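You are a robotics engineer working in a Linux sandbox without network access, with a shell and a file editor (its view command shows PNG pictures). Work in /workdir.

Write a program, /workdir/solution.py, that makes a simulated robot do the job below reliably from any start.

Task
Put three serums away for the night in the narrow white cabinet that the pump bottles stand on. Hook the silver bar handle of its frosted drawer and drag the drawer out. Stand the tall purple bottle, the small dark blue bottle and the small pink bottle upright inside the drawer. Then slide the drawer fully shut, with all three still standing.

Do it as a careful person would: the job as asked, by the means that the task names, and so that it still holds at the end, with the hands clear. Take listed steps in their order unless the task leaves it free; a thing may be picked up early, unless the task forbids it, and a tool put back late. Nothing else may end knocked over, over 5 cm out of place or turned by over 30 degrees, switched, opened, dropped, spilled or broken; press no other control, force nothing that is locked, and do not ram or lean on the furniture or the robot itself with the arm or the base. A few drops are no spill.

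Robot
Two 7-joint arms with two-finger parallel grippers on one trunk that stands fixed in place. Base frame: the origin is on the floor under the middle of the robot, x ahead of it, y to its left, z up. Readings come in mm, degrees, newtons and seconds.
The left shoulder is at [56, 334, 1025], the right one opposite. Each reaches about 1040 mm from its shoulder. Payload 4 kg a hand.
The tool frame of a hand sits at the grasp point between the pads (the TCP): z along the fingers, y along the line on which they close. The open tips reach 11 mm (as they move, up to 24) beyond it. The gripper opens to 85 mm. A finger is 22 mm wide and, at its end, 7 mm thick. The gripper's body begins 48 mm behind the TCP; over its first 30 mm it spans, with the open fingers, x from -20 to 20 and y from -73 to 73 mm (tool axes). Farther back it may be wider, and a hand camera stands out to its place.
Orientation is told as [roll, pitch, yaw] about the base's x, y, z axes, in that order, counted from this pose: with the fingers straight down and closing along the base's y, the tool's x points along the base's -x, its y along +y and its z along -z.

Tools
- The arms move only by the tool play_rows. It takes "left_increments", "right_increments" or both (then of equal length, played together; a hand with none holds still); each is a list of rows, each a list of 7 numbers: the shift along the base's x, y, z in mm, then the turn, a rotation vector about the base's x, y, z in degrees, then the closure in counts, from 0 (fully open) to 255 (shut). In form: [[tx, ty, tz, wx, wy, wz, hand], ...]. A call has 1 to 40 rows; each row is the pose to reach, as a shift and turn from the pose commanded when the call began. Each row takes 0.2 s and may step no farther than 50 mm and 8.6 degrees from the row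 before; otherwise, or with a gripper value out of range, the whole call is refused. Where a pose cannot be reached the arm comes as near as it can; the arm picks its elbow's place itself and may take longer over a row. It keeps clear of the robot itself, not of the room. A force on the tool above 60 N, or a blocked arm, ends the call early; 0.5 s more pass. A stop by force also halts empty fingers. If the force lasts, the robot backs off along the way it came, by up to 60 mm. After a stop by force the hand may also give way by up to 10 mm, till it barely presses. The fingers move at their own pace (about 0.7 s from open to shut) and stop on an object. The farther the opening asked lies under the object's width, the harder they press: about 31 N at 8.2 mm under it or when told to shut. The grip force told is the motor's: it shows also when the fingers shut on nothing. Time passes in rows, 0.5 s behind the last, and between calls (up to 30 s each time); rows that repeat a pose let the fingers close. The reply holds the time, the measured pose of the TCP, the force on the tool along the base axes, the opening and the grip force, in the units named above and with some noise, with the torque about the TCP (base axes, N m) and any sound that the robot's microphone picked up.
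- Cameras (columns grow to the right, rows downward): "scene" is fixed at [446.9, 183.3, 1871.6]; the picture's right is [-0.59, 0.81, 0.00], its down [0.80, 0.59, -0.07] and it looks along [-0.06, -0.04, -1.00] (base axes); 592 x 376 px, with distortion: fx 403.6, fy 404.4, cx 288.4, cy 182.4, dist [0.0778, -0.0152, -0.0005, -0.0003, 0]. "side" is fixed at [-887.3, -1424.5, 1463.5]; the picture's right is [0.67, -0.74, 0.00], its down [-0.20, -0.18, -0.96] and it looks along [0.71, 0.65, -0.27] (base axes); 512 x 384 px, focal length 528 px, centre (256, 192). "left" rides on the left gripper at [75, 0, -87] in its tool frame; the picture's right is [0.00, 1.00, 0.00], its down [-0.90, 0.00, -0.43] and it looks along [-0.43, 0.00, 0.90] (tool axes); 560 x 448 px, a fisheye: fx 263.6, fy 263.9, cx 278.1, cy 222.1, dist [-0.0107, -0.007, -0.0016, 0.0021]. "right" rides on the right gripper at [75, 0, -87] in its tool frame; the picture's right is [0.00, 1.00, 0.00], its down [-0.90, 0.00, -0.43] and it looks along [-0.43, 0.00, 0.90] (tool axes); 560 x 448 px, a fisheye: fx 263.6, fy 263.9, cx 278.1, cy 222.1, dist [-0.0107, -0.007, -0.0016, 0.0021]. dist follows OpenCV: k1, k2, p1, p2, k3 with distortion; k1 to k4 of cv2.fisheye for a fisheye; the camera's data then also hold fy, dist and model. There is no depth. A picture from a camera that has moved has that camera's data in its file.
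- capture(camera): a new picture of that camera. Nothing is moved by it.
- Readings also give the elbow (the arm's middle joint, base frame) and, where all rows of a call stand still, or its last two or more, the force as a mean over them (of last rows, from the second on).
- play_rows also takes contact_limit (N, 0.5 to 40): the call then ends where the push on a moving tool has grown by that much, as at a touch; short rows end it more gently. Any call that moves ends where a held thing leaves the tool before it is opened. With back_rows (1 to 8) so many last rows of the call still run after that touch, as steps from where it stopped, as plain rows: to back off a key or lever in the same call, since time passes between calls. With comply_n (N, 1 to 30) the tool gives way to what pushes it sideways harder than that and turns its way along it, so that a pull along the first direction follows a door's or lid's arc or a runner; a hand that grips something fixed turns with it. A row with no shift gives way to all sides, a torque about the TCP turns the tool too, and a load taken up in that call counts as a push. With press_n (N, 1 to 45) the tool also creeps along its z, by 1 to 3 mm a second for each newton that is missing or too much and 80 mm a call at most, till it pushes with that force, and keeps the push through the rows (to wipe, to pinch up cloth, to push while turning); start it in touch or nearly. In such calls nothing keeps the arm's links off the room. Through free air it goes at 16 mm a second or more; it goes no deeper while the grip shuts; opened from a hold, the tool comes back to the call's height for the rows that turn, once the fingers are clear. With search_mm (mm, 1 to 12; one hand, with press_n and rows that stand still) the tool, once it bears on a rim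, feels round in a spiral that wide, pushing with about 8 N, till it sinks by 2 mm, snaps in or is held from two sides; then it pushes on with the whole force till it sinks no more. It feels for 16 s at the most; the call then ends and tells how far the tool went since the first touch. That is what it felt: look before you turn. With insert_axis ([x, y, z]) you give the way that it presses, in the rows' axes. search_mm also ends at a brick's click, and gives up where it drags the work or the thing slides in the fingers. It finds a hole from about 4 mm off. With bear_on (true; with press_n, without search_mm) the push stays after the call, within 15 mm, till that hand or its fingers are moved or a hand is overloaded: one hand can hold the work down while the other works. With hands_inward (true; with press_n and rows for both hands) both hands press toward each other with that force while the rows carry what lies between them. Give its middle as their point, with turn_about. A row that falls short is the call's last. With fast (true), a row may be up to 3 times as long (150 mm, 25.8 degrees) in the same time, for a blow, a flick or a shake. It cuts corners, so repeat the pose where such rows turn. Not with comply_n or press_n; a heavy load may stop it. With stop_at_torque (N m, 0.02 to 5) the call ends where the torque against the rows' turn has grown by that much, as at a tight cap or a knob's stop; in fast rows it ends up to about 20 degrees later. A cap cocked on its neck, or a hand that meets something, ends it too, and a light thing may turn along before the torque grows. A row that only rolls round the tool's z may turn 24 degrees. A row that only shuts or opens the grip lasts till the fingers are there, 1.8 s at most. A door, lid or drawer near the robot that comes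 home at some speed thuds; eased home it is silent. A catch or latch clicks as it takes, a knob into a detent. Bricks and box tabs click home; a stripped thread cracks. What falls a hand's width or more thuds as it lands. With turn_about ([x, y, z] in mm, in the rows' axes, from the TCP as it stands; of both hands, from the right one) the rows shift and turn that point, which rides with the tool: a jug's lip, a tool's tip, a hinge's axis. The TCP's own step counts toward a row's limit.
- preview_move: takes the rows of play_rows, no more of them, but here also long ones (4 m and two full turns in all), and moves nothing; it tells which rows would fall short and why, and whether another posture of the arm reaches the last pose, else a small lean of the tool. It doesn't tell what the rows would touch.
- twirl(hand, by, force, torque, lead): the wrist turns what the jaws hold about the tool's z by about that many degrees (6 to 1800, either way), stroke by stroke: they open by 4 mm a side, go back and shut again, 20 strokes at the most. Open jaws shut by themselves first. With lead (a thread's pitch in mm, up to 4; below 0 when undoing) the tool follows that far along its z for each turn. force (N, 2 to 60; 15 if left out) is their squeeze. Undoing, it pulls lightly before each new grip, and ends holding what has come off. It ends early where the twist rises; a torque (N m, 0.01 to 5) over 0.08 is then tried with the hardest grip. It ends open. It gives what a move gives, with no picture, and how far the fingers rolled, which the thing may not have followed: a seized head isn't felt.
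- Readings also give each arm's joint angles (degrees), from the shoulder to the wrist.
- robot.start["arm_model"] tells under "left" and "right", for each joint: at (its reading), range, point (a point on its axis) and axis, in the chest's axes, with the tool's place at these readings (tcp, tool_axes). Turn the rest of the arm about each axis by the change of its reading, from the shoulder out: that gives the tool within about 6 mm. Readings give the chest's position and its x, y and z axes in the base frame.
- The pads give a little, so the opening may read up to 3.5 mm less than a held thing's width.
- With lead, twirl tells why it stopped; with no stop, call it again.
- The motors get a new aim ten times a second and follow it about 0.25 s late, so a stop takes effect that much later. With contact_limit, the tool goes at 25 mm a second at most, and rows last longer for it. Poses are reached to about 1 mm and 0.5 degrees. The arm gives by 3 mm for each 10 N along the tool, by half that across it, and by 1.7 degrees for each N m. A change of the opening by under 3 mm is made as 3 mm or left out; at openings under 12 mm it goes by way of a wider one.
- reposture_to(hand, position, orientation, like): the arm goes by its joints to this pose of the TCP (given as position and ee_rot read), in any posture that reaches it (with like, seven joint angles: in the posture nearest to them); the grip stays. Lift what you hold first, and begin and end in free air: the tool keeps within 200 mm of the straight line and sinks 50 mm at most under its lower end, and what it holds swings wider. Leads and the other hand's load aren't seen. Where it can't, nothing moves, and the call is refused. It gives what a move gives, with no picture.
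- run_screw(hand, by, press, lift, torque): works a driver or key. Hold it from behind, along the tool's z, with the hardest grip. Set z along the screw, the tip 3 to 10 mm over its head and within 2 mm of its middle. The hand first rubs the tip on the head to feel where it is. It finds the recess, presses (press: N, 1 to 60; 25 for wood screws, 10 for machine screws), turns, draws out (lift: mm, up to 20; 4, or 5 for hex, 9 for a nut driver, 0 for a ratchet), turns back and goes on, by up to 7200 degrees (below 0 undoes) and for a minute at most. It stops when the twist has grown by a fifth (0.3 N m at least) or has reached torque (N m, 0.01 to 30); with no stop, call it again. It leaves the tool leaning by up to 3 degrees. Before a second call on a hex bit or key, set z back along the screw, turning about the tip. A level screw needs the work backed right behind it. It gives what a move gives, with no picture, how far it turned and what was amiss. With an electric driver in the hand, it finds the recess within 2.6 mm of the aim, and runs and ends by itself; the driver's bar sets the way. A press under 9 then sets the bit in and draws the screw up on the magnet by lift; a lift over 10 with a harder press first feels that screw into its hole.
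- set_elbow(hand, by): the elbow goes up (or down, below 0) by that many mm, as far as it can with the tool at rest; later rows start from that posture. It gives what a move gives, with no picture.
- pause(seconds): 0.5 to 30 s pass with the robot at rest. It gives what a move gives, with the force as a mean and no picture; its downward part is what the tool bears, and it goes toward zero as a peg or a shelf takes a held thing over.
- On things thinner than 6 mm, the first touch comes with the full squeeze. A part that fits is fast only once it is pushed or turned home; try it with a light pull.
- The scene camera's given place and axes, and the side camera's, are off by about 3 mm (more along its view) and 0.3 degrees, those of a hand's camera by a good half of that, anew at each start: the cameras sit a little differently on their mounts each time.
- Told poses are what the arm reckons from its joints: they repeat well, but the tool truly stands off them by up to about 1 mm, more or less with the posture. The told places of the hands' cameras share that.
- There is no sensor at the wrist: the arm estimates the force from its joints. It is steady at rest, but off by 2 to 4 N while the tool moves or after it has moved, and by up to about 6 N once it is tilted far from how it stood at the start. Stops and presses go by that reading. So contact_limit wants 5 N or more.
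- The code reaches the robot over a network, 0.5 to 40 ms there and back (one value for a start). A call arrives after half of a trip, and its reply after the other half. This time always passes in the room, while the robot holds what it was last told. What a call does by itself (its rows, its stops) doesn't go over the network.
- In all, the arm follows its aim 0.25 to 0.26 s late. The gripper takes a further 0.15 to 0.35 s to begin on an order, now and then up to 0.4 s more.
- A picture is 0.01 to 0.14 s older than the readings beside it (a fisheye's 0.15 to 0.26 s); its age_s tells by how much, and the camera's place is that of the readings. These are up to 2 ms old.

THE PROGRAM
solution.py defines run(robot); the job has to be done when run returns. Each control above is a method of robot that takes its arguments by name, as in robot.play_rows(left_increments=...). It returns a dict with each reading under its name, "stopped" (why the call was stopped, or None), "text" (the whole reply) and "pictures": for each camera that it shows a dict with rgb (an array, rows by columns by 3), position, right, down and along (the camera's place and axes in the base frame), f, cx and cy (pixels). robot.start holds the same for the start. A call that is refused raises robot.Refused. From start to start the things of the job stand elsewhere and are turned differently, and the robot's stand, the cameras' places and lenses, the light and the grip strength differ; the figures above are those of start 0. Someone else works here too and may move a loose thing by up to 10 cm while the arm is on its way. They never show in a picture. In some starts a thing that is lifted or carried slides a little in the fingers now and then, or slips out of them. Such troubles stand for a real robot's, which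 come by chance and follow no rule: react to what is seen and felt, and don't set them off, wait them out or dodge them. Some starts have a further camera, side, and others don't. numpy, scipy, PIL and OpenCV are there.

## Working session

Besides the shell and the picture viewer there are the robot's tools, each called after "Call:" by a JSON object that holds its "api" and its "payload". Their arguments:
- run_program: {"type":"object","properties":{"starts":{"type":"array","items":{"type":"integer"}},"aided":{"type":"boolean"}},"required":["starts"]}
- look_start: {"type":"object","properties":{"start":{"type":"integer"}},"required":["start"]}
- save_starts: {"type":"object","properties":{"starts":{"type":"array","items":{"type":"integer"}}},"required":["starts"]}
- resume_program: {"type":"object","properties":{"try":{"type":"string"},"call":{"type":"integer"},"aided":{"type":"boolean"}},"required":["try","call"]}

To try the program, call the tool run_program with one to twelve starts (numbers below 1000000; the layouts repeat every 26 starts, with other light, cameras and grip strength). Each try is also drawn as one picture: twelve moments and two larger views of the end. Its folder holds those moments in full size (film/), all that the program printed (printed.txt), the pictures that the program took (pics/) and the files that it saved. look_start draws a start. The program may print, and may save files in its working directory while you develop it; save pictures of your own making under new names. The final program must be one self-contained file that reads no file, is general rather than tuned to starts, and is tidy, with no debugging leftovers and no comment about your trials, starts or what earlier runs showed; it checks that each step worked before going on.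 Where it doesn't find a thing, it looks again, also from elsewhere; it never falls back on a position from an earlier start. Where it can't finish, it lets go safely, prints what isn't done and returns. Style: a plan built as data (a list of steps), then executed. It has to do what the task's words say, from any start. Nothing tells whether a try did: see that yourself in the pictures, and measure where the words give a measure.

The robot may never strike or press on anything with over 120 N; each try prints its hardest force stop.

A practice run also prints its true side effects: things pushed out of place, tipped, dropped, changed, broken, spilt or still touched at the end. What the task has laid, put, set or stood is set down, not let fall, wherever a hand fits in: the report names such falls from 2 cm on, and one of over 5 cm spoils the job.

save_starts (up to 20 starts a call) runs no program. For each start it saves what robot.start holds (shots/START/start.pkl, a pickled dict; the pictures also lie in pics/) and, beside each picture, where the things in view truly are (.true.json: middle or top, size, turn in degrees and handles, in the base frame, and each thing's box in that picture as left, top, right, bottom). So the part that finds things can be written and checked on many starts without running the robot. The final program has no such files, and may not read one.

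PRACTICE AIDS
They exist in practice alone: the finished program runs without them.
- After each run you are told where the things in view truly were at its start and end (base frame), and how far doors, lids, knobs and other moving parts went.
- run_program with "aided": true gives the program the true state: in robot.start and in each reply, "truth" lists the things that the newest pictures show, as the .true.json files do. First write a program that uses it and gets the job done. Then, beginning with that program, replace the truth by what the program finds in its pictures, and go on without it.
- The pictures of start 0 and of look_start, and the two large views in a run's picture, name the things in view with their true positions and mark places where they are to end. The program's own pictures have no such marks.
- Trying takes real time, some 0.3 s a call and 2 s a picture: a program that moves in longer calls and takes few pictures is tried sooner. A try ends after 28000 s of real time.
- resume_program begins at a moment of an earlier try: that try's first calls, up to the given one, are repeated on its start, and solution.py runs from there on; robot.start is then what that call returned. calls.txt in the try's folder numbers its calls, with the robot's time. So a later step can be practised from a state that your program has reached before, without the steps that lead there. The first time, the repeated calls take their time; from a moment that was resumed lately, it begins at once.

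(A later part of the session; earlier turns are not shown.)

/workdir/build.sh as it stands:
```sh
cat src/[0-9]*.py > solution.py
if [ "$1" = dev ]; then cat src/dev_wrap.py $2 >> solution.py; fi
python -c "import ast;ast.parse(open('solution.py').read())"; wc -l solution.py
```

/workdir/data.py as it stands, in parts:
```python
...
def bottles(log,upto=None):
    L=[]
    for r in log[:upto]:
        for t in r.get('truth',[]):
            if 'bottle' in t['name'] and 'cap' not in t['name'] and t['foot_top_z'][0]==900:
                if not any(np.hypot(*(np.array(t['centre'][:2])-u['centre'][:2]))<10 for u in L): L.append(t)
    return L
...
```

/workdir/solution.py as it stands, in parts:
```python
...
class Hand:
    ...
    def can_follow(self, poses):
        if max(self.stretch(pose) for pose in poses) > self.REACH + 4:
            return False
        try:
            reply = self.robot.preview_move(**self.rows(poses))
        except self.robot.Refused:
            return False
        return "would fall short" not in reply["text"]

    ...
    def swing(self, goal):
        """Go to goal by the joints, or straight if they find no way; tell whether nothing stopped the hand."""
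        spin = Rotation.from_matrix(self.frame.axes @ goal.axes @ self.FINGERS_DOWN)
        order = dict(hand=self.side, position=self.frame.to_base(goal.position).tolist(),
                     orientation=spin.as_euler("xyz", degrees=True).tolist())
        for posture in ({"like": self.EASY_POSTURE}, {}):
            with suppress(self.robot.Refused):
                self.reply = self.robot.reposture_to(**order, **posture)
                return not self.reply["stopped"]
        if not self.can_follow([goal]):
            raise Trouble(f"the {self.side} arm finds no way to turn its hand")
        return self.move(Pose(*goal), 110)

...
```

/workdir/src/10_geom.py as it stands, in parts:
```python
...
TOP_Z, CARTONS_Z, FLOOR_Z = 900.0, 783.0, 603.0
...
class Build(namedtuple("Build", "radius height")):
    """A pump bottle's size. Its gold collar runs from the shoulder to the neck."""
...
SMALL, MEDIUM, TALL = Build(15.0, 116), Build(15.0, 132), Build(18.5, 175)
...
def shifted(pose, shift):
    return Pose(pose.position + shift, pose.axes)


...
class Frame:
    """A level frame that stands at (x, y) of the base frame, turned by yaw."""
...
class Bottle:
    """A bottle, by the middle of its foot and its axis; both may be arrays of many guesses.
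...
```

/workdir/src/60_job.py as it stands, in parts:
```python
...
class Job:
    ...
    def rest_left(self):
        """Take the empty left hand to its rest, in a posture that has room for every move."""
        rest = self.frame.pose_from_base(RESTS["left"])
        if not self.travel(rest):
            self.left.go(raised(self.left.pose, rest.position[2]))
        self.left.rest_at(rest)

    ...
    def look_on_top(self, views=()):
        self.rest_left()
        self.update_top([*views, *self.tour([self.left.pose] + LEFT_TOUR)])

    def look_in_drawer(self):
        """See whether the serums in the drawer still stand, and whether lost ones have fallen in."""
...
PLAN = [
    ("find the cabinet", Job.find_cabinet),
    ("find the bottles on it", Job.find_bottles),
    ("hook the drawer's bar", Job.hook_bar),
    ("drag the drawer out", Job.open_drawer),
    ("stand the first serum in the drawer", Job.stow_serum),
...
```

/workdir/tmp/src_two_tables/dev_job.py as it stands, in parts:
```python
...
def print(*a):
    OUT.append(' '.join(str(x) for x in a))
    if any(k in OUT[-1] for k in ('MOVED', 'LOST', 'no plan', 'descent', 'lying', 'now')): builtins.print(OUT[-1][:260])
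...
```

```bash
cd /workdir; python - <<'E' > src/ex_resume.py
import io,contextlib
with contextlib.redirect_stdout(io.StringIO()):
    from t_5217 import *
L=[(b.name,tuple(map(float,b.build)),b.foot.tolist()) for b in B if b.name in(None,'pink')]
print(f'''
# ---- practice harness: state after the drop
def restore(self):
    self.frame = self.left.frame = self.right.frame = Frame(*{f.place.tolist()})
    self.left.mount_error = np.array({ME['left'].tolist()}); self.right.mount_error = np.array({ME['right'].tolist()})
    self.bottles = [Bottle(n, Build(*b), p) for n, b, p in {L}]
    self.slide = 321.0
    self.bottles.append(Bottle('dark blue', SMALL, [102 - 321, -85, FLOOR_Z]))
    self.hooked = shifted(self.right.pose, [321.0, 0, 0]); self.right.closure = 255
    self.look_in_drawer(); self.look_on_top(); self.rest_left()
PLAN[:5] = [('restore', restore)]
''')
E
sh build.sh dev src/ex_resume.py
```

```text
1400 solution.py
```

Call:
{"api": "resume_program", "payload": {"try": "036_start5217", "call": 99, "aided": true}}

```text
start 5217: the program ran to its end; ended at 581 s after 221 calls; force stops 0; side effects: none; picture: runs/038_start5217/film.png
truly, at the start (base frame, mm): serum cabinet drawer middle [865.0, 207.0, 647.0], slid to 0.0 (shut 0.0, open 330.0); serum bottle middle [809.0, 130.0, 982.0], turned -23.0 degrees; serum bottle middle [741.0, 150.0, 955.0], turned -135.0 degrees; serum bottle middle [795.0, 32.0, 958.0], turned -54.0 degrees
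truly, at the end (base frame, mm): serum cabinet drawer middle [865.0, 207.0, 647.0], slid to -0.0 (shut 0.0, open 330.0); serum bottle middle [881.0, 146.0, 685.0], turned -147.0 degrees; serum bottle middle [856.0, 77.0, 658.0], turned 170.0 degrees; serum bottle middle [811.0, 123.0, 661.0], turned -102.0 degrees; serum bottle cap middle [856.0, 77.0, 703.0], turned 170.0 degrees; serum bottle cap middle [881.0, 146.0, 754.0], turned -147.0 degrees; serum bottle cap middle [777.0, 323.0, 1016.0], turned -53.0 degrees; hydra serum box middle [887.0, 273.0, 693.0], turned -47.0 degrees; calm serum box middle [930.0, 230.0, 693.0], turned -43.0 degrees; cleanser bottle cap middle [865.0, 397.0, 1053.0], turned -41.0 degrees; serum bottle middle [777.0, 323.0, 963.0], turned -53.0 degrees; daily toner box middle [972.0, 187.0, 693.0], turned -46.0 degrees; firming serum box middle [844.0, 314.0, 693.0], turned -42.0 degrees; serum bottle middle [780.0, 244.0, 959.0], turned -55.0 degrees; serum bottle middle [868.0, 226.0, 966.0], turned -41.0 degrees; serum bottle middle [839.0, 273.0, 965.0], turned -57.0 degrees
truly, parts that move: serum cabinet drawer slides from 0 (shut) to 330 (open) mm: 0 at the start, 0 to 319.4 on the way, -0 at the end; backrest release lever turns from 0 (shut) to 25 (open) degrees: -0 at the start, -0 to -0 on the way, -0 at the end
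look_on_top  [6.1s]
come_to_fallen purple True q[16, 60, 1, 33, 6, 61, 0] [0.1s]
look_on_top  [6.2s]
come_to_fallen purple True q[14, 60, 4, 28, -4, 93, -28] [0.1s]
look_on_top  [2.8s]
The three serums stand in the drawer, and it is shut.
```

```bash
cd /workdir; cut -c1-190 runs/038_start5217/out.txt
```

```text
   near dark blue [ 2.3 -2.   0. ] 1.14
   locate purple [ -96.6 -109.6  621.5] tilt 87 F 0.10
look_in_drawer ['dark blue'] [2.0s]
   locate purple [100.   48.8 918.5] tilt 90 F 0.60
update_top 5 views 16 bottles unseen [] frame [724.  66.  45.] [5.8s]
look_on_top  [6.1s]
choose purple [100.   48.8 918.5] [ 0.5 -0.9  0. ] gap 11 h 95 yaw -45 pitch 64 away [-28.9  47.2 117.6] place [407.4  76.3 932.7] p65 [2.4s]
swing [46, 10, 2, 101, 22, 52, -38] [0.0s]
come_to_fallen purple True q[16, 60, 1, 33, 6, 61, 0] [0.1s]
take purple True w35.1 [0.0s]
   stop set_down stopped in row 28 (left hand): the force on the tool changed by as much as was asked; the commanded pose now l
set_down [-0.3 -0.8  0.9] [0.0s]
carry purple True q[22, 40, 11, 35, 5, 84, -30] [0.1s]
   near purple [-3.6 -1.4  0. ] 0.21
   locate purple [  2.3 120.2 918.5] tilt 90 F 0.48
update_top 5 views 16 bottles unseen [] frame [724.  66.  45.] [5.9s]
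look_on_top  [6.2s]
choose purple [  2.3 120.2 918.5] [ 0.9 -0.5  0. ] gap 12 h 74 yaw 151 pitch 88 away [-28.3  46.8 117.9] place [355.2   9.1 974. ] p2 [1.9s]
swing [41, 10, -4, 101, -1, 70, -61] [0.0s]
come_to_fallen purple True q[14, 60, 4, 28, -4, 93, -28] [0.1s]
take purple True w34.4 [0.0s]
swing [63, 10, 22, 101, 102, 48, -116] [0.0s]
   stop set_down stopped in row 30 (left hand): the force on the tool changed by as much as was asked; the commanded pose now l
set_down [ 0.5 -0.2 -3.1] [0.0s]
carry purple True q[36, 34, 2, 102, 130, 55, -149] [0.1s]
update_top 5 views 16 bottles unseen [] frame [724.  66.  45.] [2.4s]
look_on_top  [2.8s]
choose purple [ 45.7  -2.  900. ] [ 0. -0.  1.] gap 13 h 95 yaw -64 pitch 35 away [ 0.  0. 60.] place [169.3 -50.1 698.3] p35 [1.0s]
   near purple [ 0.2 -0.2  0. ] 1.44
   near purple [-0.6 -0.6  0. ] 1.21
   near purple [-1.   1.8  0. ] 0.86
come_to_standing purple True q[-6, 41, -40, 94, 110, 21, -94] [0.5s]
sag purple 0.0 [0.0s]
take purple True w34.8 [0.1s]
   stop set_down stopped in row 27 (left hand): the force on the tool changed by as much as was asked; the commanded pose now l
set_down [0.2 0.1 0.1] [0.0s]
carry purple True q[3, 58, -50, 101, 140, 35, -110] [0.1s]
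   near dark blue [ 2.2 -1.7  0. ] 0.98
   near purple [ 0.8 -0.6  0. ] 1.18
look_in_drawer ['dark blue', 'purple'] [0.5s]
choose pink [ 27.9 -76.1 900. ]  gap 12 h 53 yaw -67 pitch 35 away [ 0.  0. 60.] place [106.  -17.5 655.5] p35 [2.7s]
   near pink [-0.1  0.7  0. ] 1.66
   near pink [-0.1 -0.6  0. ] 1.04
   near pink [-0.8  1.9  0. ] 1.25
come_to_standing pink True q[5, 48, -30, 84, 112, 16, -97] [0.4s]
sag pink 1.0 [0.1s]
take pink True w29.6 [0.2s]
   stop set_down stopped in row 28 (left hand): the force on the tool changed by as much as was asked; the commanded pose now l
set_down [-0.1 -0.7  0.6] [0.0s]
carry pink True q[-1, 54, -41, 100, 72, -11, -21] [0.1s]
   near dark blue [ 2.4 -2.1  0. ] 0.74
   near purple [ 0.7 -1.  -0. ] 1.21
   near pink [ 0.8 -1.3  0. ] 0.87
look_in_drawer ['dark blue', 'pink', 'purple'] [0.6s]
drag_to 3.7 w11.5 [0.0s]
drag_to 0.9 w11.5 [0.0s]
```

View /workdir/runs/038_start5217/film.png

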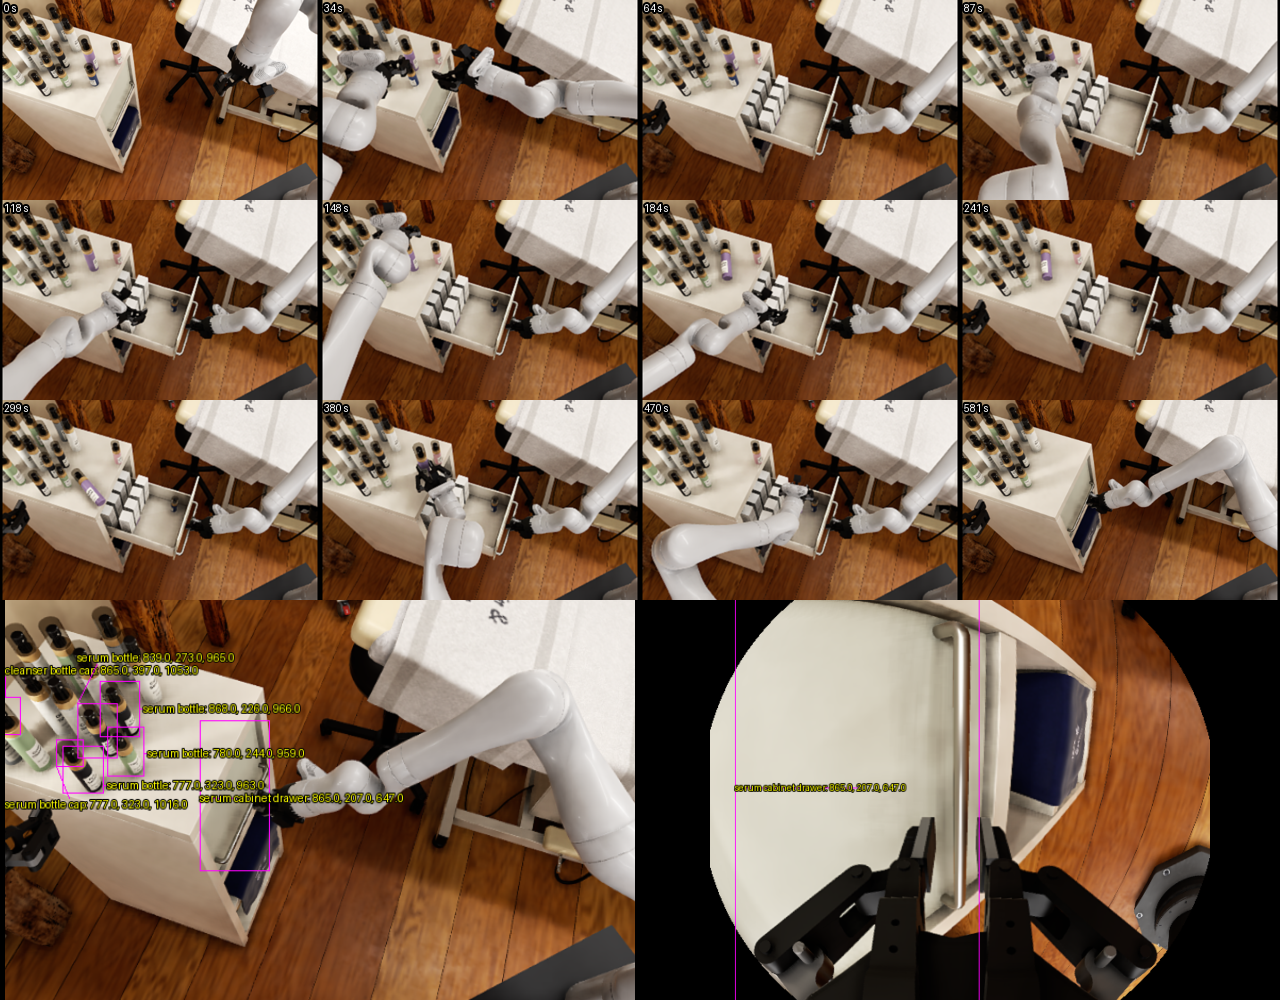

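```bash
cd /workdir; sh build.sh; cp solution.py final_v3.py; diff final_v2.py solution.py; awk 'length>120' solution.py | wc -l; grep -nE "pickle|open\(|truth|import " solution.py
```

```text
1306 solution.py
526c526,527
< FOUND = 0.4          # the least whole fit of a serum that is searched for
---
> FOUND = 0.4          # the least whole fit of a serum that is searched for in the drawer
> FOUND_ON_TOP = 0.3   # the same on the top, where less resembles one
1031c1032
<             self.note(name, found if fit > 1.5 * FOUND else None)
---
>             self.note(name, found if fit > FOUND_ON_TOP else None)
0
7:from collections import namedtuple
8:from contextlib import suppress
9:from itertools import product
11:import cv2
12:import numpy as np
13:from scipy import ndimage
14:from scipy.optimize import least_squares
15:from scipy.spatial.distance import cdist
16:from scipy.spatial.transform import Rotation
```

Call:
{"api": "run_program", "payload": {"starts": [5224,5225,5226,5227,5228,5229,5230,5231,5232,5233,5234,5243]}}

```text
start 5224: the program ran to its end; ended at 294 s after 164 calls; force stops 0; side effects: none; picture: runs/039_start5224/film.png
truly, at the start (base frame, mm): serum cabinet drawer middle [935.0, 136.0, 647.0], slid to 0.0 (shut 0.0, open 330.0); serum bottle middle [781.0, 181.0, 982.0], turned -162.0 degrees; serum bottle middle [818.0, 73.0, 955.0], turned -135.0 degrees; serum bottle middle [985.0, 26.0, 958.0], turned 33.0 degrees; serum bottle cap middle [781.0, 181.0, 1051.0], turned -162.0 degrees; serum bottle cap middle [818.0, 73.0, 1000.0], turned -135.0 degrees; serum bottle cap middle [853.0, 247.0, 1016.0], turned -53.0 degrees; serum bottle middle [856.0, 168.0, 959.0], turned -55.0 degrees
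truly, at the end (base frame, mm): serum cabinet drawer middle [935.0, 136.0, 647.0], slid to -0.0 (shut 0.0, open 330.0); serum bottle middle [924.0, 10.0, 685.0], turned 149.0 degrees; serum bottle middle [951.0, 79.0, 658.0], turned -153.0 degrees; serum bottle middle [874.0, 48.0, 661.0], turned -41.0 degrees; serum bottle cap middle [924.0, 10.0, 754.0], turned 149.0 degrees; serum bottle cap middle [951.0, 79.0, 703.0], turned -153.0 degrees; hydra serum box middle [958.0, 202.0, 693.0], turned -48.0 degrees; calm serum box middle [1001.0, 159.0, 693.0], turned -43.0 degrees; firming serum box middle [915.0, 243.0, 693.0], turned -42.0 degrees; daily toner box middle [1042.0, 116.0, 693.0], turned -46.0 degrees; serum bottle middle [856.0, 168.0, 959.0], turned -55.0 degrees; serum bottle cap middle [853.0, 247.0, 1016.0], turned -53.0 degrees; serum bottle middle [944.0, 149.0, 966.0], turned -41.0 degrees; serum bottle middle [916.0, 196.0, 965.0], turned -57.0 degrees; serum bottle middle [853.0, 247.0, 963.0], turned -53.0 degrees; serum bottle middle [1006.0, 85.0, 986.0], turned -42.0 degrees
truly, parts that move: serum cabinet drawer slides from 0 (shut) to 330 (open) mm: 0 at the start, 0 to 321.3 on the way, -0 at the end; backrest release lever turns from 0 (shut) to 25 (open) degrees: -0 at the start, -0 to -0 on the way, -0 at the end
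The three serums stand in the drawer, and it is shut.

start 5225: the program ran to its end; ended at 290 s after 164 calls; force stops 0; side effects: none; picture: runs/039_start5225/film.png
truly, at the start (base frame, mm): serum cabinet drawer middle [865.0, 207.0, 647.0], slid to 0.0 (shut 0.0, open 330.0); serum bottle middle [812.0, 184.0, 982.0], turned -154.0 degrees; serum bottle middle [750.0, 141.0, 955.0], turned -135.0 degrees; serum bottle middle [861.0, 42.0, 958.0], turned -6.0 degrees
truly, at the end (base frame, mm): serum cabinet drawer middle [865.0, 207.0, 647.0], slid to 0.0 (shut 0.0, open 330.0); serum bottle middle [883.0, 150.0, 685.0], turned -136.0 degrees; serum bottle middle [855.0, 82.0, 658.0], turned 168.0 degrees; serum bottle middle [814.0, 127.0, 661.0], turned -54.0 degrees; serum bottle cap middle [855.0, 82.0, 703.0], turned 168.0 degrees; serum bottle cap middle [883.0, 150.0, 754.0], turned -136.0 degrees; serum bottle cap middle [785.0, 315.0, 1016.0], turned -53.0 degrees; hydra serum box middle [887.0, 273.0, 693.0], turned -48.0 degrees; calm serum box middle [930.0, 230.0, 693.0], turned -43.0 degrees; firming serum box middle [844.0, 314.0, 693.0], turned -42.0 degrees; daily toner box middle [972.0, 186.0, 693.0], turned -46.0 degrees; cleanser bottle cap middle [873.0, 389.0, 1053.0], turned -41.0 degrees; serum bottle middle [785.0, 315.0, 963.0], turned -53.0 degrees; serum bottle middle [788.0, 236.0, 959.0], turned -55.0 degrees; serum bottle middle [875.0, 218.0, 966.0], turned -41.0 degrees; serum bottle cap middle [909.0, 433.0, 1048.0], turned -50.0 degrees
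truly, parts that move: serum cabinet drawer slides from 0 (shut) to 330 (open) mm: 0 at the start, 0 to 321.4 on the way, 0 at the end; backrest release lever turns from 0 (shut) to 25 (open) degrees: -0 at the start, -0 to -0 on the way, -0 at the end
The three serums stand in the drawer, and it is shut.

start 5226: the program ran to its end; ended at 315 s after 165 calls; force stops 0; side effects: none; picture: runs/039_start5226/film.png
truly, at the start (base frame, mm): serum cabinet drawer middle [829.0, 172.0, 647.0], slid to 0.0 (shut 0.0, open 330.0); serum bottle middle [661.0, 151.0, 982.0], turned 42.0 degrees; serum bottle middle [706.0, 114.0, 955.0], turned -135.0 degrees; serum bottle middle [868.0, -8.0, 958.0], turned -64.0 degrees; serum bottle cap middle [661.0, 151.0, 1051.0], turned 42.0 degrees; serum bottle cap middle [706.0, 114.0, 1000.0], turned -135.0 degrees; serum bottle middle [745.0, 209.0, 959.0], turned -55.0 degrees; serum bottle middle [742.0, 288.0, 963.0], turned -53.0 degrees; serum bottle middle [804.0, 237.0, 965.0], turned -57.0 degrees; serum bottle middle [833.0, 190.0, 966.0], turned -41.0 degrees
truly, at the end (base frame, mm): serum cabinet drawer middle [829.0, 172.0, 647.0], slid to 0.0 (shut 0.0, open 330.0); serum bottle middle [821.0, 46.0, 685.0], turned 3.0 degrees; serum bottle middle [847.0, 115.0, 658.0], turned -153.0 degrees; serum bottle middle [779.0, 93.0, 661.0], turned -111.0 degrees; serum bottle cap middle [821.0, 46.0, 754.0], turned 3.0 degrees; serum bottle cap middle [847.0, 115.0, 703.0], turned -153.0 degrees; serum bottle middle [742.0, 288.0, 963.0], turned -53.0 degrees; hydra serum box middle [852.0, 237.0, 693.0], turned -48.0 degrees; calm serum box middle [895.0, 195.0, 693.0],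 turned -43.0 degrees; firming serum box middle [809.0, 279.0, 693.0], turned -42.0 degrees; daily toner box middle [936.0, 151.0, 693.0], turned -46.0 degrees; serum bottle middle [745.0, 209.0, 959.0], turned -55.0 degrees; cleanser bottle middle [829.0, 361.0, 984.0], turned -41.0 degrees; serum bottle middle [804.0, 237.0, 965.0], turned -57.0 degrees; serum bottle middle [833.0, 190.0, 966.0], turned -41.0 degrees; serum bottle middle [855.0, 267.0, 986.0], turned -53.0 degrees
truly, parts that move: serum cabinet drawer slides from 0 (shut) to 330 (open) mm: 0 at the start, 0 to 322.6 on the way, 0 at the end; backrest release lever turns from 0 (shut) to 25 (open) degrees: -0 at the start, -0 to -0 on the way, -0 at the end
The three serums stand in the drawer, and it is shut.

start 5227: the program ran to its end; ended at 290 s after 164 calls; force stops 0; side effects: none; picture: runs/039_start5227/film.png
truly, at the start (base frame, mm): serum cabinet drawer middle [829.0, 172.0, 647.0], slid to 0.0 (shut 0.0, open 330.0); serum bottle middle [672.0, 165.0, 982.0], turned 176.0 degrees; serum bottle middle [793.0, 129.0, 955.0], turned -135.0 degrees; serum bottle middle [789.0, 69.0, 958.0], turned 48.0 degrees; serum bottle cap middle [672.0, 165.0, 1051.0], turned 176.0 degrees; serum bottle cap middle [793.0, 129.0, 1000.0], turned -135.0 degrees
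truly, at the end (base frame, mm): serum cabinet drawer middle [829.0, 172.0, 647.0], slid to -0.0 (shut 0.0, open 330.0); serum bottle middle [818.0, 47.0, 685.0], turned 132.0 degrees; serum bottle middle [845.0, 115.0, 658.0], turned -148.0 degrees; serum bottle middle [776.0, 93.0, 661.0], turned -1.0 degrees; serum bottle cap middle [818.0, 47.0, 754.0], turned 132.0 degrees; serum bottle cap middle [845.0, 115.0, 703.0], turned -148.0 degrees; hydra serum box middle [852.0, 238.0, 693.0], turned -47.0 degrees; calm serum box middle [895.0, 195.0, 693.0], turned -43.0 degrees; serum bottle cap middle [829.0, 303.0, 1016.0], turned -53.0 degrees; firming serum box middle [809.0, 279.0, 693.0], turned -42.0 degrees; daily toner box middle [936.0, 151.0, 693.0], turned -46.0 degrees; serum bottle middle [829.0, 303.0, 963.0], turned -53.0 degrees; cleanser bottle cap middle [916.0, 376.0, 1053.0], turned -41.0 degrees; serum bottle middle [832.0, 223.0, 959.0], turned -55.0 degrees; hydra serum box middle [911.0, 296.0, 693.0], turned -47.0 degrees; calm serum box middle [954.0, 255.0, 693.0], turned -48.0 degrees
truly, parts that move: serum cabinet drawer slides from 0 (shut) to 330 (open) mm: 0 at the start, 0 to 322.5 on the way, -0 at the end; backrest release lever turns from 0 (shut) to 25 (open) degrees: -0 at the start, -0 to -0 on the way, -0 at the end
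The three serums stand in the drawer, and it is shut.

start 5228: the program ran to its end; ended at 295 s after 163 calls; force stops 0; side effects: none; picture: runs/039_start5228/film.png
truly, at the start (base frame, mm): serum cabinet drawer middle [935.0, 137.0, 647.0], slid to 0.0 (shut 0.0, open 330.0); serum bottle middle [757.0, 166.0, 982.0], turned -163.0 degrees; serum bottle middle [803.0, 88.0, 955.0], turned -135.0 degrees; serum bottle middle [950.0, -32.0, 958.0], turned -81.0 degrees; serum bottle cap middle [757.0, 166.0, 1051.0], turned -163.0 degrees; serum bottle cap middle [803.0, 88.0, 1000.0], turned -135.0 degrees; serum bottle cap middle [839.0, 261.0, 1016.0], turned -53.0 degrees; serum bottle middle [842.0, 182.0, 959.0], turned -55.0 degrees
truly, at the end (base frame, mm): serum cabinet drawer middle [935.0, 137.0, 647.0], slid to -0.0 (shut 0.0, open 330.0); serum bottle middle [925.0, 11.0, 685.0], turned 150.0 degrees; serum bottle middle [951.0, 81.0, 658.0], turned -153.0 degrees; serum bottle middle [882.0, 57.0, 661.0], turned -128.0 degrees; serum bottle cap middle [925.0, 11.0, 754.0], turned 150.0 degrees; serum bottle cap middle [951.0, 81.0, 703.0], turned -153.0 degrees; hydra serum box middle [958.0, 202.0, 693.0], turned -47.0 degrees; calm serum box middle [1001.0, 160.0, 693.0], turned -43.0 degrees; firming serum box middle [915.0, 243.0, 693.0], turned -42.0 degrees; daily toner box middle [1042.0, 116.0, 693.0], turned -46.0 degrees; serum bottle middle [842.0, 182.0, 959.0], turned -55.0 degrees; serum bottle cap middle [839.0, 261.0, 1016.0], turned -53.0 degrees; serum bottle middle [930.0, 164.0, 966.0], turned -41.0 degrees; serum bottle middle [839.0, 261.0, 963.0], turned -53.0 degrees; cleanser bottle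 cap middle [927.0, 335.0, 1053.0], turned -41.0 degrees; serum bottle middle [901.0, 211.0, 965.0], turned -57.0 degrees
truly, parts that move: serum cabinet drawer slides from 0 (shut) to 330 (open) mm: 0 at the start, 0 to 321.7 on the way, -0 at the end; backrest release lever turns from 0 (shut) to 25 (open) degrees: -0 at the start, -0 to -0 on the way, -0 at the end
The three serums stand in the drawer, and it is shut.

start 5229: the program ran to its end; ended at 293 s after 164 calls; force stops 0; side effects: none; picture: runs/039_start5229/film.png
truly, at the start (base frame, mm): serum cabinet drawer middle [900.0, 172.0, 647.0], slid to 0.0 (shut 0.0, open 330.0); serum bottle middle [876.0, -18.0, 982.0], turned -150.0 degrees; serum bottle middle [866.0, 131.0, 955.0], turned -135.0 degrees; serum bottle middle [752.0, 163.0, 958.0], turned 79.0 degrees
truly, at the end (base frame, mm): serum cabinet drawer middle [900.0, 172.0, 647.0], slid to -0.0 (shut 0.0, open 330.0); serum bottle middle [891.0, 44.0, 685.0], turned 172.0 degrees; serum bottle middle [917.0, 114.0, 658.0], turned 151.0 degrees; serum bottle middle [848.0, 90.0, 661.0], turned 24.0 degrees; serum bottle cap middle [891.0, 44.0, 754.0], turned 172.0 degrees; serum bottle cap middle [917.0, 114.0, 703.0], turned 151.0 degrees; hydra serum box middle [922.0, 238.0, 693.0], turned -47.0 degrees; calm serum box middle [965.0, 195.0, 693.0], turned -43.0 degrees; firming serum box middle [880.0, 279.0, 693.0], turned -42.0 degrees; daily toner box middle [1007.0, 151.0, 693.0], turned -46.0 degrees; serum bottle cap middle [902.0, 305.0, 1016.0], turned -53.0 degrees; serum bottle middle [905.0, 225.0, 959.0], turned -55.0 degrees; hydra serum box middle [982.0, 296.0, 693.0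], turned -47.0 degrees; calm serum box middle [1024.0, 255.0, 693.0], turned -48.0 degrees; firming serum box middle [941.0, 340.0, 693.0], turned -45.0 degrees; daily toner box middle [1067.0, 214.0, 693.0], turned -47.0 degrees
truly, parts that move: serum cabinet drawer slides from 0 (shut) to 330 (open) mm: 0 at the start, 0 to 322.4 on the way, -0 at the end; backrest release lever turns from 0 (shut) to 25 (open) degrees: -0 at the start, -0 to -0 on the way, -0 at the end
The three serums stand in the drawer, and it is shut.

start 5230: the program ran to its end; ended at 297 s after 164 calls; force stops 0; side effects: none; picture: runs/039_start5230/film.png
truly, at the start (base frame, mm): serum cabinet drawer middle [900.0, 172.0, 647.0], slid to 0.0 (shut 0.0, open 330.0); serum bottle middle [738.0, 205.0, 982.0], turned 66.0 degrees; serum bottle middle [836.0, 100.0, 955.0], turned -135.0 degrees; serum bottle middle [868.0, 41.0, 958.0], turned 128.0 degrees; serum bottle cap middle [738.0, 205.0, 1051.0], turned 66.0 degrees; serum bottle cap middle [836.0, 100.0, 1000.0], turned -135.0 degrees
truly, at the end (base frame, mm): serum cabinet drawer middle [900.0, 172.0, 647.0], slid to -0.0 (shut 0.0, open 330.0); serum bottle middle [891.0, 48.0, 685.0], turned 16.0 degrees; serum bottle middle [918.0, 116.0, 658.0], turned -142.0 degrees; serum bottle middle [848.0, 93.0, 661.0], turned 79.0 degrees; serum bottle cap middle [891.0, 48.0, 754.0], turned 16.0 degrees; serum bottle cap middle [918.0, 116.0, 703.0], turned -142.0 degrees; hydra serum box middle [922.0, 237.0, 693.0], turned -48.0 degrees; calm serum box middle [965.0, 195.0, 693.0], turned -43.0 degrees; firming serum box middle [880.0, 279.0, 693.0], turned -42.0 degrees;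 daily toner box middle [1007.0, 151.0, 693.0], turned -46.0 degrees; serum bottle middle [875.0, 194.0, 959.0], turned -55.0 degrees; serum bottle cap middle [870.0, 274.0, 1016.0], turned -53.0 degrees; serum bottle middle [962.0, 176.0, 966.0], turned -41.0 degrees; serum bottle middle [870.0, 274.0, 963.0], turned -53.0 degrees; hydra serum box middle [982.0, 296.0, 693.0], turned -47.0 degrees; calm serum box middle [1025.0, 254.0, 693.0], turned -48.0 degrees
truly, parts that move: serum cabinet drawer slides from 0 (shut) to 330 (open) mm: 0 at the start, 0 to 321 on the way, -0 at the end; backrest release lever turns from 0 (shut) to 25 (open) degrees: -0 at the start, -0 to -0 on the way, -0 at the end
The three serums stand in the drawer, and it is shut.

start 5231: the program ran to its end; ended at 293 s after 164 calls; force stops 0; side effects: none; picture: runs/039_start5231/film.png
truly, at the start (base frame, mm): serum cabinet drawer middle [829.0, 172.0, 647.0], slid to 0.0 (shut 0.0, open 330.0); serum bottle middle [807.0, 60.0, 982.0], turned -175.0 degrees; serum bottle middle [718.0, 54.0, 955.0], turned -135.0 degrees; serum bottle middle [701.0, 197.0, 958.0], turned -39.0 degrees; serum bottle cap middle [718.0, 54.0, 1000.0], turned -135.0 degrees; serum bottle cap middle [754.0, 228.0, 1016.0], turned -53.0 degrees
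truly, at the end (base frame, mm): serum cabinet drawer middle [829.0, 172.0, 647.0], slid to -0.0 (shut 0.0, open 330.0); serum bottle middle [819.0, 46.0, 685.0], turned 155.0 degrees; serum bottle middle [845.0, 115.0, 658.0], turned -148.0 degrees; serum bottle middle [775.0, 91.0, 661.0], turned -116.0 degrees; serum bottle cap middle [819.0, 46.0, 754.0], turned 155.0 degrees; serum bottle cap middle [845.0, 115.0, 703.0], turned -148.0 degrees; serum bottle cap middle [754.0, 228.0, 1016.0], turned -53.0 degrees; serum bottle middle [757.0, 148.0, 959.0], turned -55.0 degrees; cleanser bottle cap middle [841.0, 301.0, 1053.0], turned -41.0 degrees; hydra serum box middle [852.0, 238.0, 693.0], turned -47.0 degrees; calm serum box middle [895.0, 195.0, 693.0], turned -43.0 degrees; firming serum box middle [809.0, 279.0, 693.0], turned -42.0 degrees; daily toner box middle [936.0, 151.0, 693.0], turned -46.0 degrees; serum bottle cap middle [879.0, 345.0, 1048.0], turned -50.0 degrees; serum bottle middle [754.0, 228.0, 963.0], turned -53.0 degrees; serum bottle middle [845.0, 130.0, 966.0], turned -41.0 degrees
truly, parts that move: serum cabinet drawer slides from 0 (shut) to 330 (open) mm: 0 at the start, 0 to 322 on the way, -0 at the end; backrest release lever turns from 0 (shut) to 25 (open) degrees: -0 at the start, -0 to -0 on the way, -0 at the end
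The three serums stand in the drawer, and it is shut.

start 5232: the program ran to its end; ended at 294 s after 164 calls; force stops 0; side effects: none; picture: runs/039_start5232/film.png
truly, at the start (base frame, mm): serum cabinet drawer middle [900.0, 172.0, 647.0], slid to 0.0 (shut 0.0, open 330.0); serum bottle middle [846.0, 3.0, 982.0], turned -114.0 degrees; serum bottle middle [864.0, 129.0, 955.0], turned -135.0 degrees; serum bottle middle [938.0, 1.0, 958.0], turned 106.0 degrees
truly, at the end (base frame, mm): serum cabinet drawer middle [900.0, 172.0, 647.0], slid to -0.0 (shut 0.0, open 330.0); serum bottle middle [889.0, 50.0, 685.0], turned -153.0 degrees; serum bottle middle [917.0, 119.0, 658.0], turned -157.0 degrees; serum bottle middle [847.0, 96.0, 661.0], turned 59.0 degrees; serum bottle cap middle [889.0, 50.0, 754.0], turned -153.0 degrees; serum bottle cap middle [917.0, 119.0, 703.0], turned -157.0 degrees; hydra serum box middle [922.0, 237.0, 693.0], turned -48.0 degrees; calm serum box middle [965.0, 195.0, 693.0], turned -43.0 degrees; firming serum box middle [880.0, 279.0, 693.0], turned -42.0 degrees; daily toner box middle [1007.0, 151.0, 693.0], turned -46.0 degrees; serum bottle cap middle [899.0, 303.0, 1016.0], turned -53.0 degrees; serum bottle middle [903.0, 223.0, 959.0], turned -55.0 degrees; hydra serum box middle [982.0, 296.0, 693.0], turned -47.0 degrees; calm serum box middle [1025.0, 254.0, 693.0], turned -48.0 degrees; firming serum box middle [941.0, 340.0, 693.0], turned -45.0 degrees; daily toner box middle [1067.0, 213.0, 693.0], turned -47.0 degrees
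truly, parts that move: serum cabinet drawer slides from 0 (shut) to 330 (open) mm: 0 at the start, 0 to 321.8 on the way, -0 at the end; backrest release lever turns from 0 (shut) to 25 (open) degrees: -0 at the start, -0 to -0 on the way, -0 at the end
The three serums stand in the drawer, and it is shut.

start 5233: the program ran to its end; ended at 324 s after 187 calls; force stops 0; side effects: none; picture: runs/039_start5233/film.png
truly, at the start (base frame, mm): serum cabinet drawer middle [865.0, 207.0, 647.0], slid to 0.0 (shut 0.0, open 330.0); serum bottle middle [652.0, 212.0, 982.0], turned -71.0 degrees; serum bottle middle [729.0, 162.0, 955.0], turned -135.0 degrees; serum bottle middle [815.0, 131.0, 958.0], turned 55.0 degrees; serum bottle cap middle [652.0, 212.0, 1051.0], turned -71.0 degrees; serum bottle cap middle [729.0, 162.0, 1000.0], turned -135.0 degrees; serum bottle cap middle [764.0, 336.0, 1016.0], turned -53.0 degrees; serum bottle middle [768.0, 256.0, 959.0], turned -55.0 degrees; serum bottle middle [764.0, 336.0, 963.0], turned -53.0 degrees
truly, at the end (base frame, mm): serum cabinet drawer middle [865.0, 207.0, 647.0], slid to 0.0 (shut 0.0, open 330.0); serum bottle middle [855.0, 82.0, 685.0], turned -116.0 degrees; serum bottle middle [882.0, 151.0, 658.0], turned -162.0 degrees; serum bottle middle [814.0, 128.0, 661.0], turned 1.0 degrees; serum bottle cap middle [855.0, 82.0, 754.0], turned -116.0 degrees; serum bottle cap middle [882.0, 151.0, 703.0], turned -162.0 degrees; serum bottle cap middle [764.0, 336.0, 1016.0], turned -53.0 degrees; cleanser bottle cap middle [852.0, 410.0, 1053.0], turned -41.0 degrees; serum bottle middle [764.0, 336.0, 963.0], turned -53.0 degrees; hydra serum box middle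 [887.0, 273.0, 693.0], turned -47.0 degrees; calm serum box middle [930.0, 230.0, 693.0], turned -43.0 degrees; firming serum box middle [844.0, 314.0, 693.0], turned -42.0 degrees; daily toner box middle [972.0, 187.0, 693.0], turned -46.0 degrees; serum bottle middle [768.0, 256.0, 959.0], turned -55.0 degrees; serum bottle middle [827.0, 285.0, 965.0], turned -57.0 degrees; cleanser bottle middle [852.0, 410.0, 984.0], turned -41.0 degrees
truly, parts that move: serum cabinet drawer slides from 0 (shut) to 330 (open) mm: 0 at the start, 0 to 319.9 on the way, 0 at the end; backrest release lever turns from 0 (shut) to 25 (open) degrees: -0 at the start, -0 to -0 on the way, -0 at the end
The three serums stand in the drawer, and it is shut.

start 5234: the program ran to its end; ended at 289 s after 164 calls; force stops 0; side effects: none; picture: runs/039_start5234/film.png
truly, at the start (base frame, mm): serum cabinet drawer middle [900.0, 172.0, 647.0], slid to 0.0 (shut 0.0, open 330.0); serum bottle middle [866.0, 57.0, 982.0], turned -38.0 degrees; serum bottle middle [860.0, 124.0, 955.0], turned -135.0 degrees; serum bottle middle [786.0, 216.0, 958.0], turned -15.0 degrees
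truly, at the end (base frame, mm): serum cabinet drawer middle [900.0, 172.0, 647.0], slid to 0.0 (shut 0.0, open 330.0); serum bottle middle [890.0, 45.0, 685.0], turned -120.0 degrees; serum bottle middle [916.0, 114.0, 658.0], turned 179.0 degrees; serum bottle middle [846.0, 90.0, 661.0], turned -75.0 degrees; serum bottle cap middle [890.0, 45.0, 754.0], turned -120.0 degrees; serum bottle cap middle [916.0, 114.0, 703.0], turned 179.0 degrees; hydra serum box middle [922.0, 237.0, 693.0], turned -48.0 degrees; calm serum box middle [965.0, 195.0, 693.0], turned -43.0 degrees; firming serum box middle [880.0, 279.0, 693.0], turned -42.0 degrees; daily toner box middle [1007.0, 151.0, 693.0], turned -46.0 degrees; serum bottle cap middle [894.0, 298.0, 1016.0], turned -53.0 degrees; serum bottle middle [899.0, 218.0, 959.0], turned -55.0 degrees; hydra serum box middle [982.0, 296.0, 693.0], turned -47.0 degrees; calm serum box middle [1025.0, 254.0, 693.0], turned -48.0 degrees; firming serum box middle [941.0, 340.0, 693.0], turned -45.0 degrees; serum bottle middle [894.0, 298.0, 963.0], turned -53.0 degrees
truly, parts that move: serum cabinet drawer slides from 0 (shut) to 330 (open) mm: 0 at the start, 0 to 321.6 on the way, 0 at the end; backrest release lever turns from 0 (shut) to 25 (open) degrees: -0 at the start, -0 to -0 on the way, -0 at the end
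The three serums stand in the drawer, and it is shut.

start 5243: the program ran to its end; ended at 294 s after 164 calls; force stops 0; side effects: none; picture: runs/039_start5243/film.png
truly, at the start (base frame, mm): serum cabinet drawer middle [865.0, 207.0, 647.0], slid to 0.0 (shut 0.0, open 330.0); serum bottle middle [809.0, 130.0, 982.0], turned -23.0 degrees; serum bottle middle [741.0, 150.0, 955.0], turned -135.0 degrees; serum bottle middle [795.0, 32.0, 958.0], turned -54.0 degrees; serum bottle cap middle [741.0, 150.0, 1000.0], turned -135.0 degrees; serum bottle cap middle [809.0, 130.0, 1051.0], turned -23.0 degrees; serum bottle middle [780.0, 244.0, 959.0], turned -55.0 degrees; serum bottle cap middle [777.0, 323.0, 1016.0], turned -53.0 degrees; serum bottle middle [777.0, 323.0, 963.0], turned -53.0 degrees
truly, at the end (base frame, mm): serum cabinet drawer middle [865.0, 207.0, 647.0], slid to -0.0 (shut 0.0, open 330.0); serum bottle middle [882.0, 149.0, 685.0], turned -45.0 degrees; serum bottle middle [856.0, 79.0, 658.0], turned 172.0 degrees; serum bottle middle [812.0, 125.0, 661.0], turned -101.0 degrees; serum bottle cap middle [856.0, 79.0, 703.0], turned 172.0 degrees; serum bottle cap middle [882.0, 149.0, 754.0], turned -45.0 degrees; serum bottle cap middle [777.0, 323.0, 1016.0], turned -53.0 degrees; hydra serum box middle [887.0, 273.0, 693.0], turned -48.0 degrees; calm serum box middle [930.0, 230.0, 693.0], turned -43.0 degrees; cleanser bottle cap middle [865.0, 397.0, 1053.0], turned -41.0 degrees; serum bottle middle [777.0, 323.0, 963.0], turned -53.0 degrees; daily toner box middle [972.0, 186.0, 693.0], turned -46.0 degrees; firming serum box middle [844.0, 314.0, 693.0], turned -42.0 degrees; serum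 bottle middle [780.0, 244.0, 959.0], turned -55.0 degrees; serum bottle cap middle [902.0, 441.0, 1048.0], turned -50.0 degrees; serum bottle middle [868.0, 226.0, 966.0], turned -41.0 degrees
truly, parts that move: serum cabinet drawer slides from 0 (shut) to 330 (open) mm: 0 at the start, 0 to 322 on the way, -0 at the end; backrest release lever turns from 0 (shut) to 25 (open) degrees: -0 at the start, -0 to -0 on the way, -0 at the end
The three serums stand in the drawer, and it is shut.
```

```bash
cd /workdir; md5sum solution.py final_v3.py runs/039_start5243/solution.py; for s in 5226 5233; do echo == $s; ls runs/039_start$s/pics/*.png | xargs -n1 basename | sed 's/.png//' | tr '\n' ' '; echo; awk '{print $4}' runs/039_start$s/calls.txt | sed 's/play_rows/M/;s/preview_move/v/;s/pause//;s/capture/C/;s/reposture_to/R/' | tr -d '\n'; echo; done
python3 - <<'E'
from PIL import Image, ImageDraw
import glob
F=sorted(glob.glob('runs/039_start5233/pics/*_left.png'))[3:]
W=Image.new('RGB',(8*200,((len(F)+7)//8)*200))
for i,p in enumerate(F):
    im=Image.open(p).convert('RGB').crop((130,90,430,390)).resize((200,200))
    ImageDraw.Draw(im).text((4,4),p[-12:-9],fill=(255,255,0)); W.paste(im,((i%8)*200,(i//8)*200))
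W.save('/tmp/m5233.png')
E
```

```text
193683475a0db4e1bd854ef6de99e990  solution.py
193683475a0db4e1bd854ef6de99e990  final_v3.py
193683475a0db4e1bd854ef6de99e990  runs/039_start5243/solution.py
== 5226
000_left 000_right 000_scene 000_side 008_left 010_right 011_scene 015_left 018_right 022_right 031_right 043_left 047_left 052_left 057_left 072_left 077_left 081_left 086_left 098_left 102_left 107_left 111_left 126_left 130_left 134_left 138_left 148_left 151_left 156_left 160_left 174_left 178_left 182_left 186_left 
MMRRCCCMCMCMCMvMRMCMMMMMvvMCMCMMCMMCMMMMMMMMvMCvMCvMCvMCvMRRvvMCMCMMCMMCMMMMMMMMvMCvMCvMCvMCvMRvvMCMCMMCMMCMMMMMMMMvMCvMCvMCvMCvMRMMMMM
== 5233
000_left 000_right 000_scene 000_side 008_left 010_right 011_scene 015_left 018_right 022_right 031_right 043_left 047_left 052_left 057_left 072_left 077_left 081_left 086_left 096_left 100_left 105_left 109_left 123_left 126_left 131_left 135_left 149_left 154_left 158_left 162_left 172_left 175_left 179_left 184_left 197_left 201_left 206_left 210_left 
MMRRCCCMCMCMCMvMRMCMMMMMvvMCMCMMCMMCMMMMMMMMvMCvMCvMCvMCvMRvvMCMCMMCMMCMMMMvMRvvMCMCMMCMMCMMMMMMMMvMCvMCvMCvMCvMRvvMCMCMMCMMCMMMMMMMMvMCvMCvMCvMCvMRMMMMM
```

View /tmp/m5233.png

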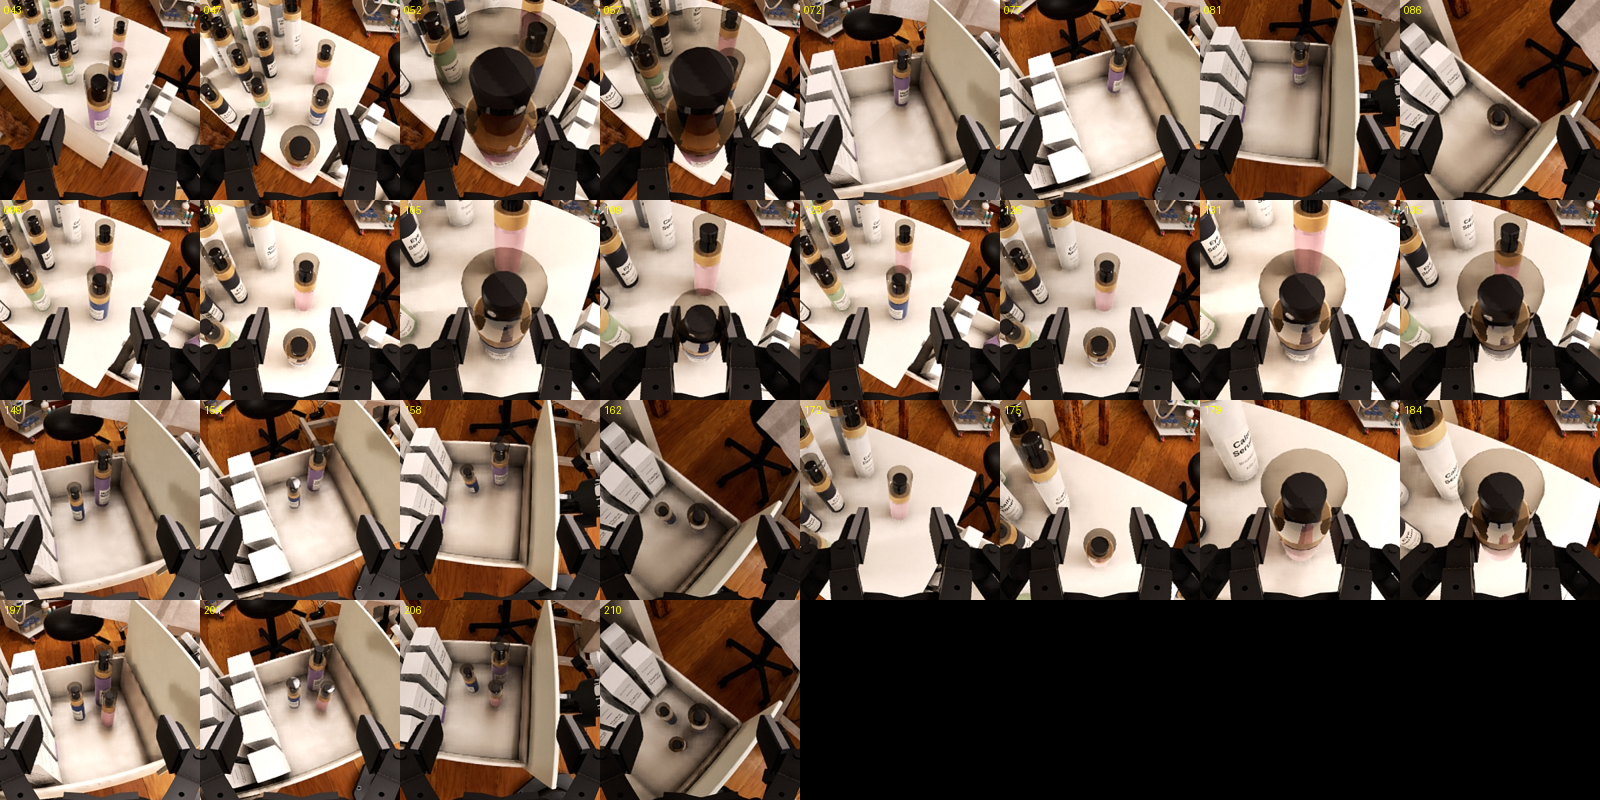

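View /workdir/runs/039_start5233/film.png

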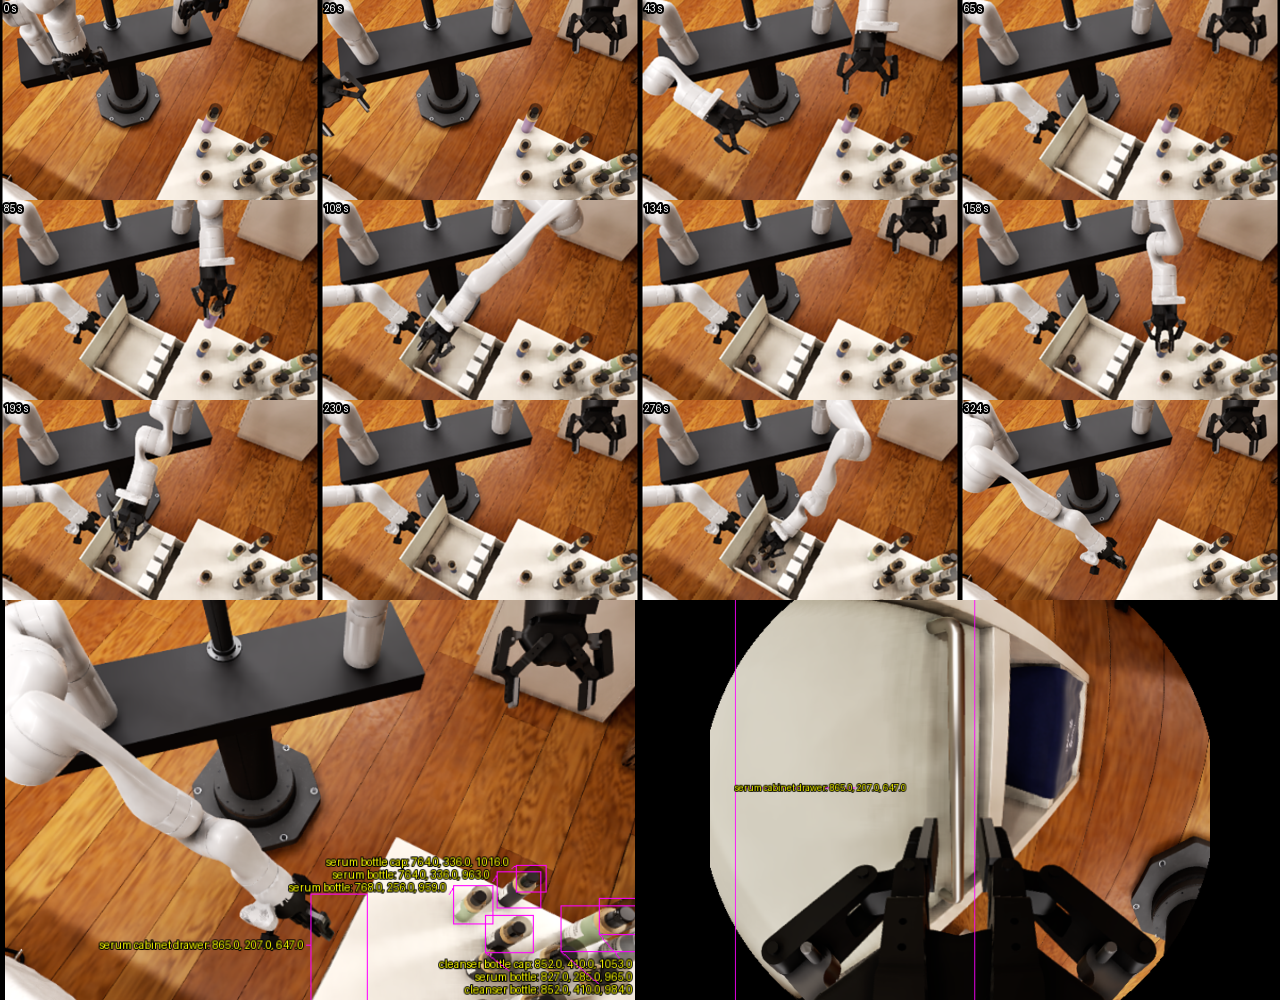

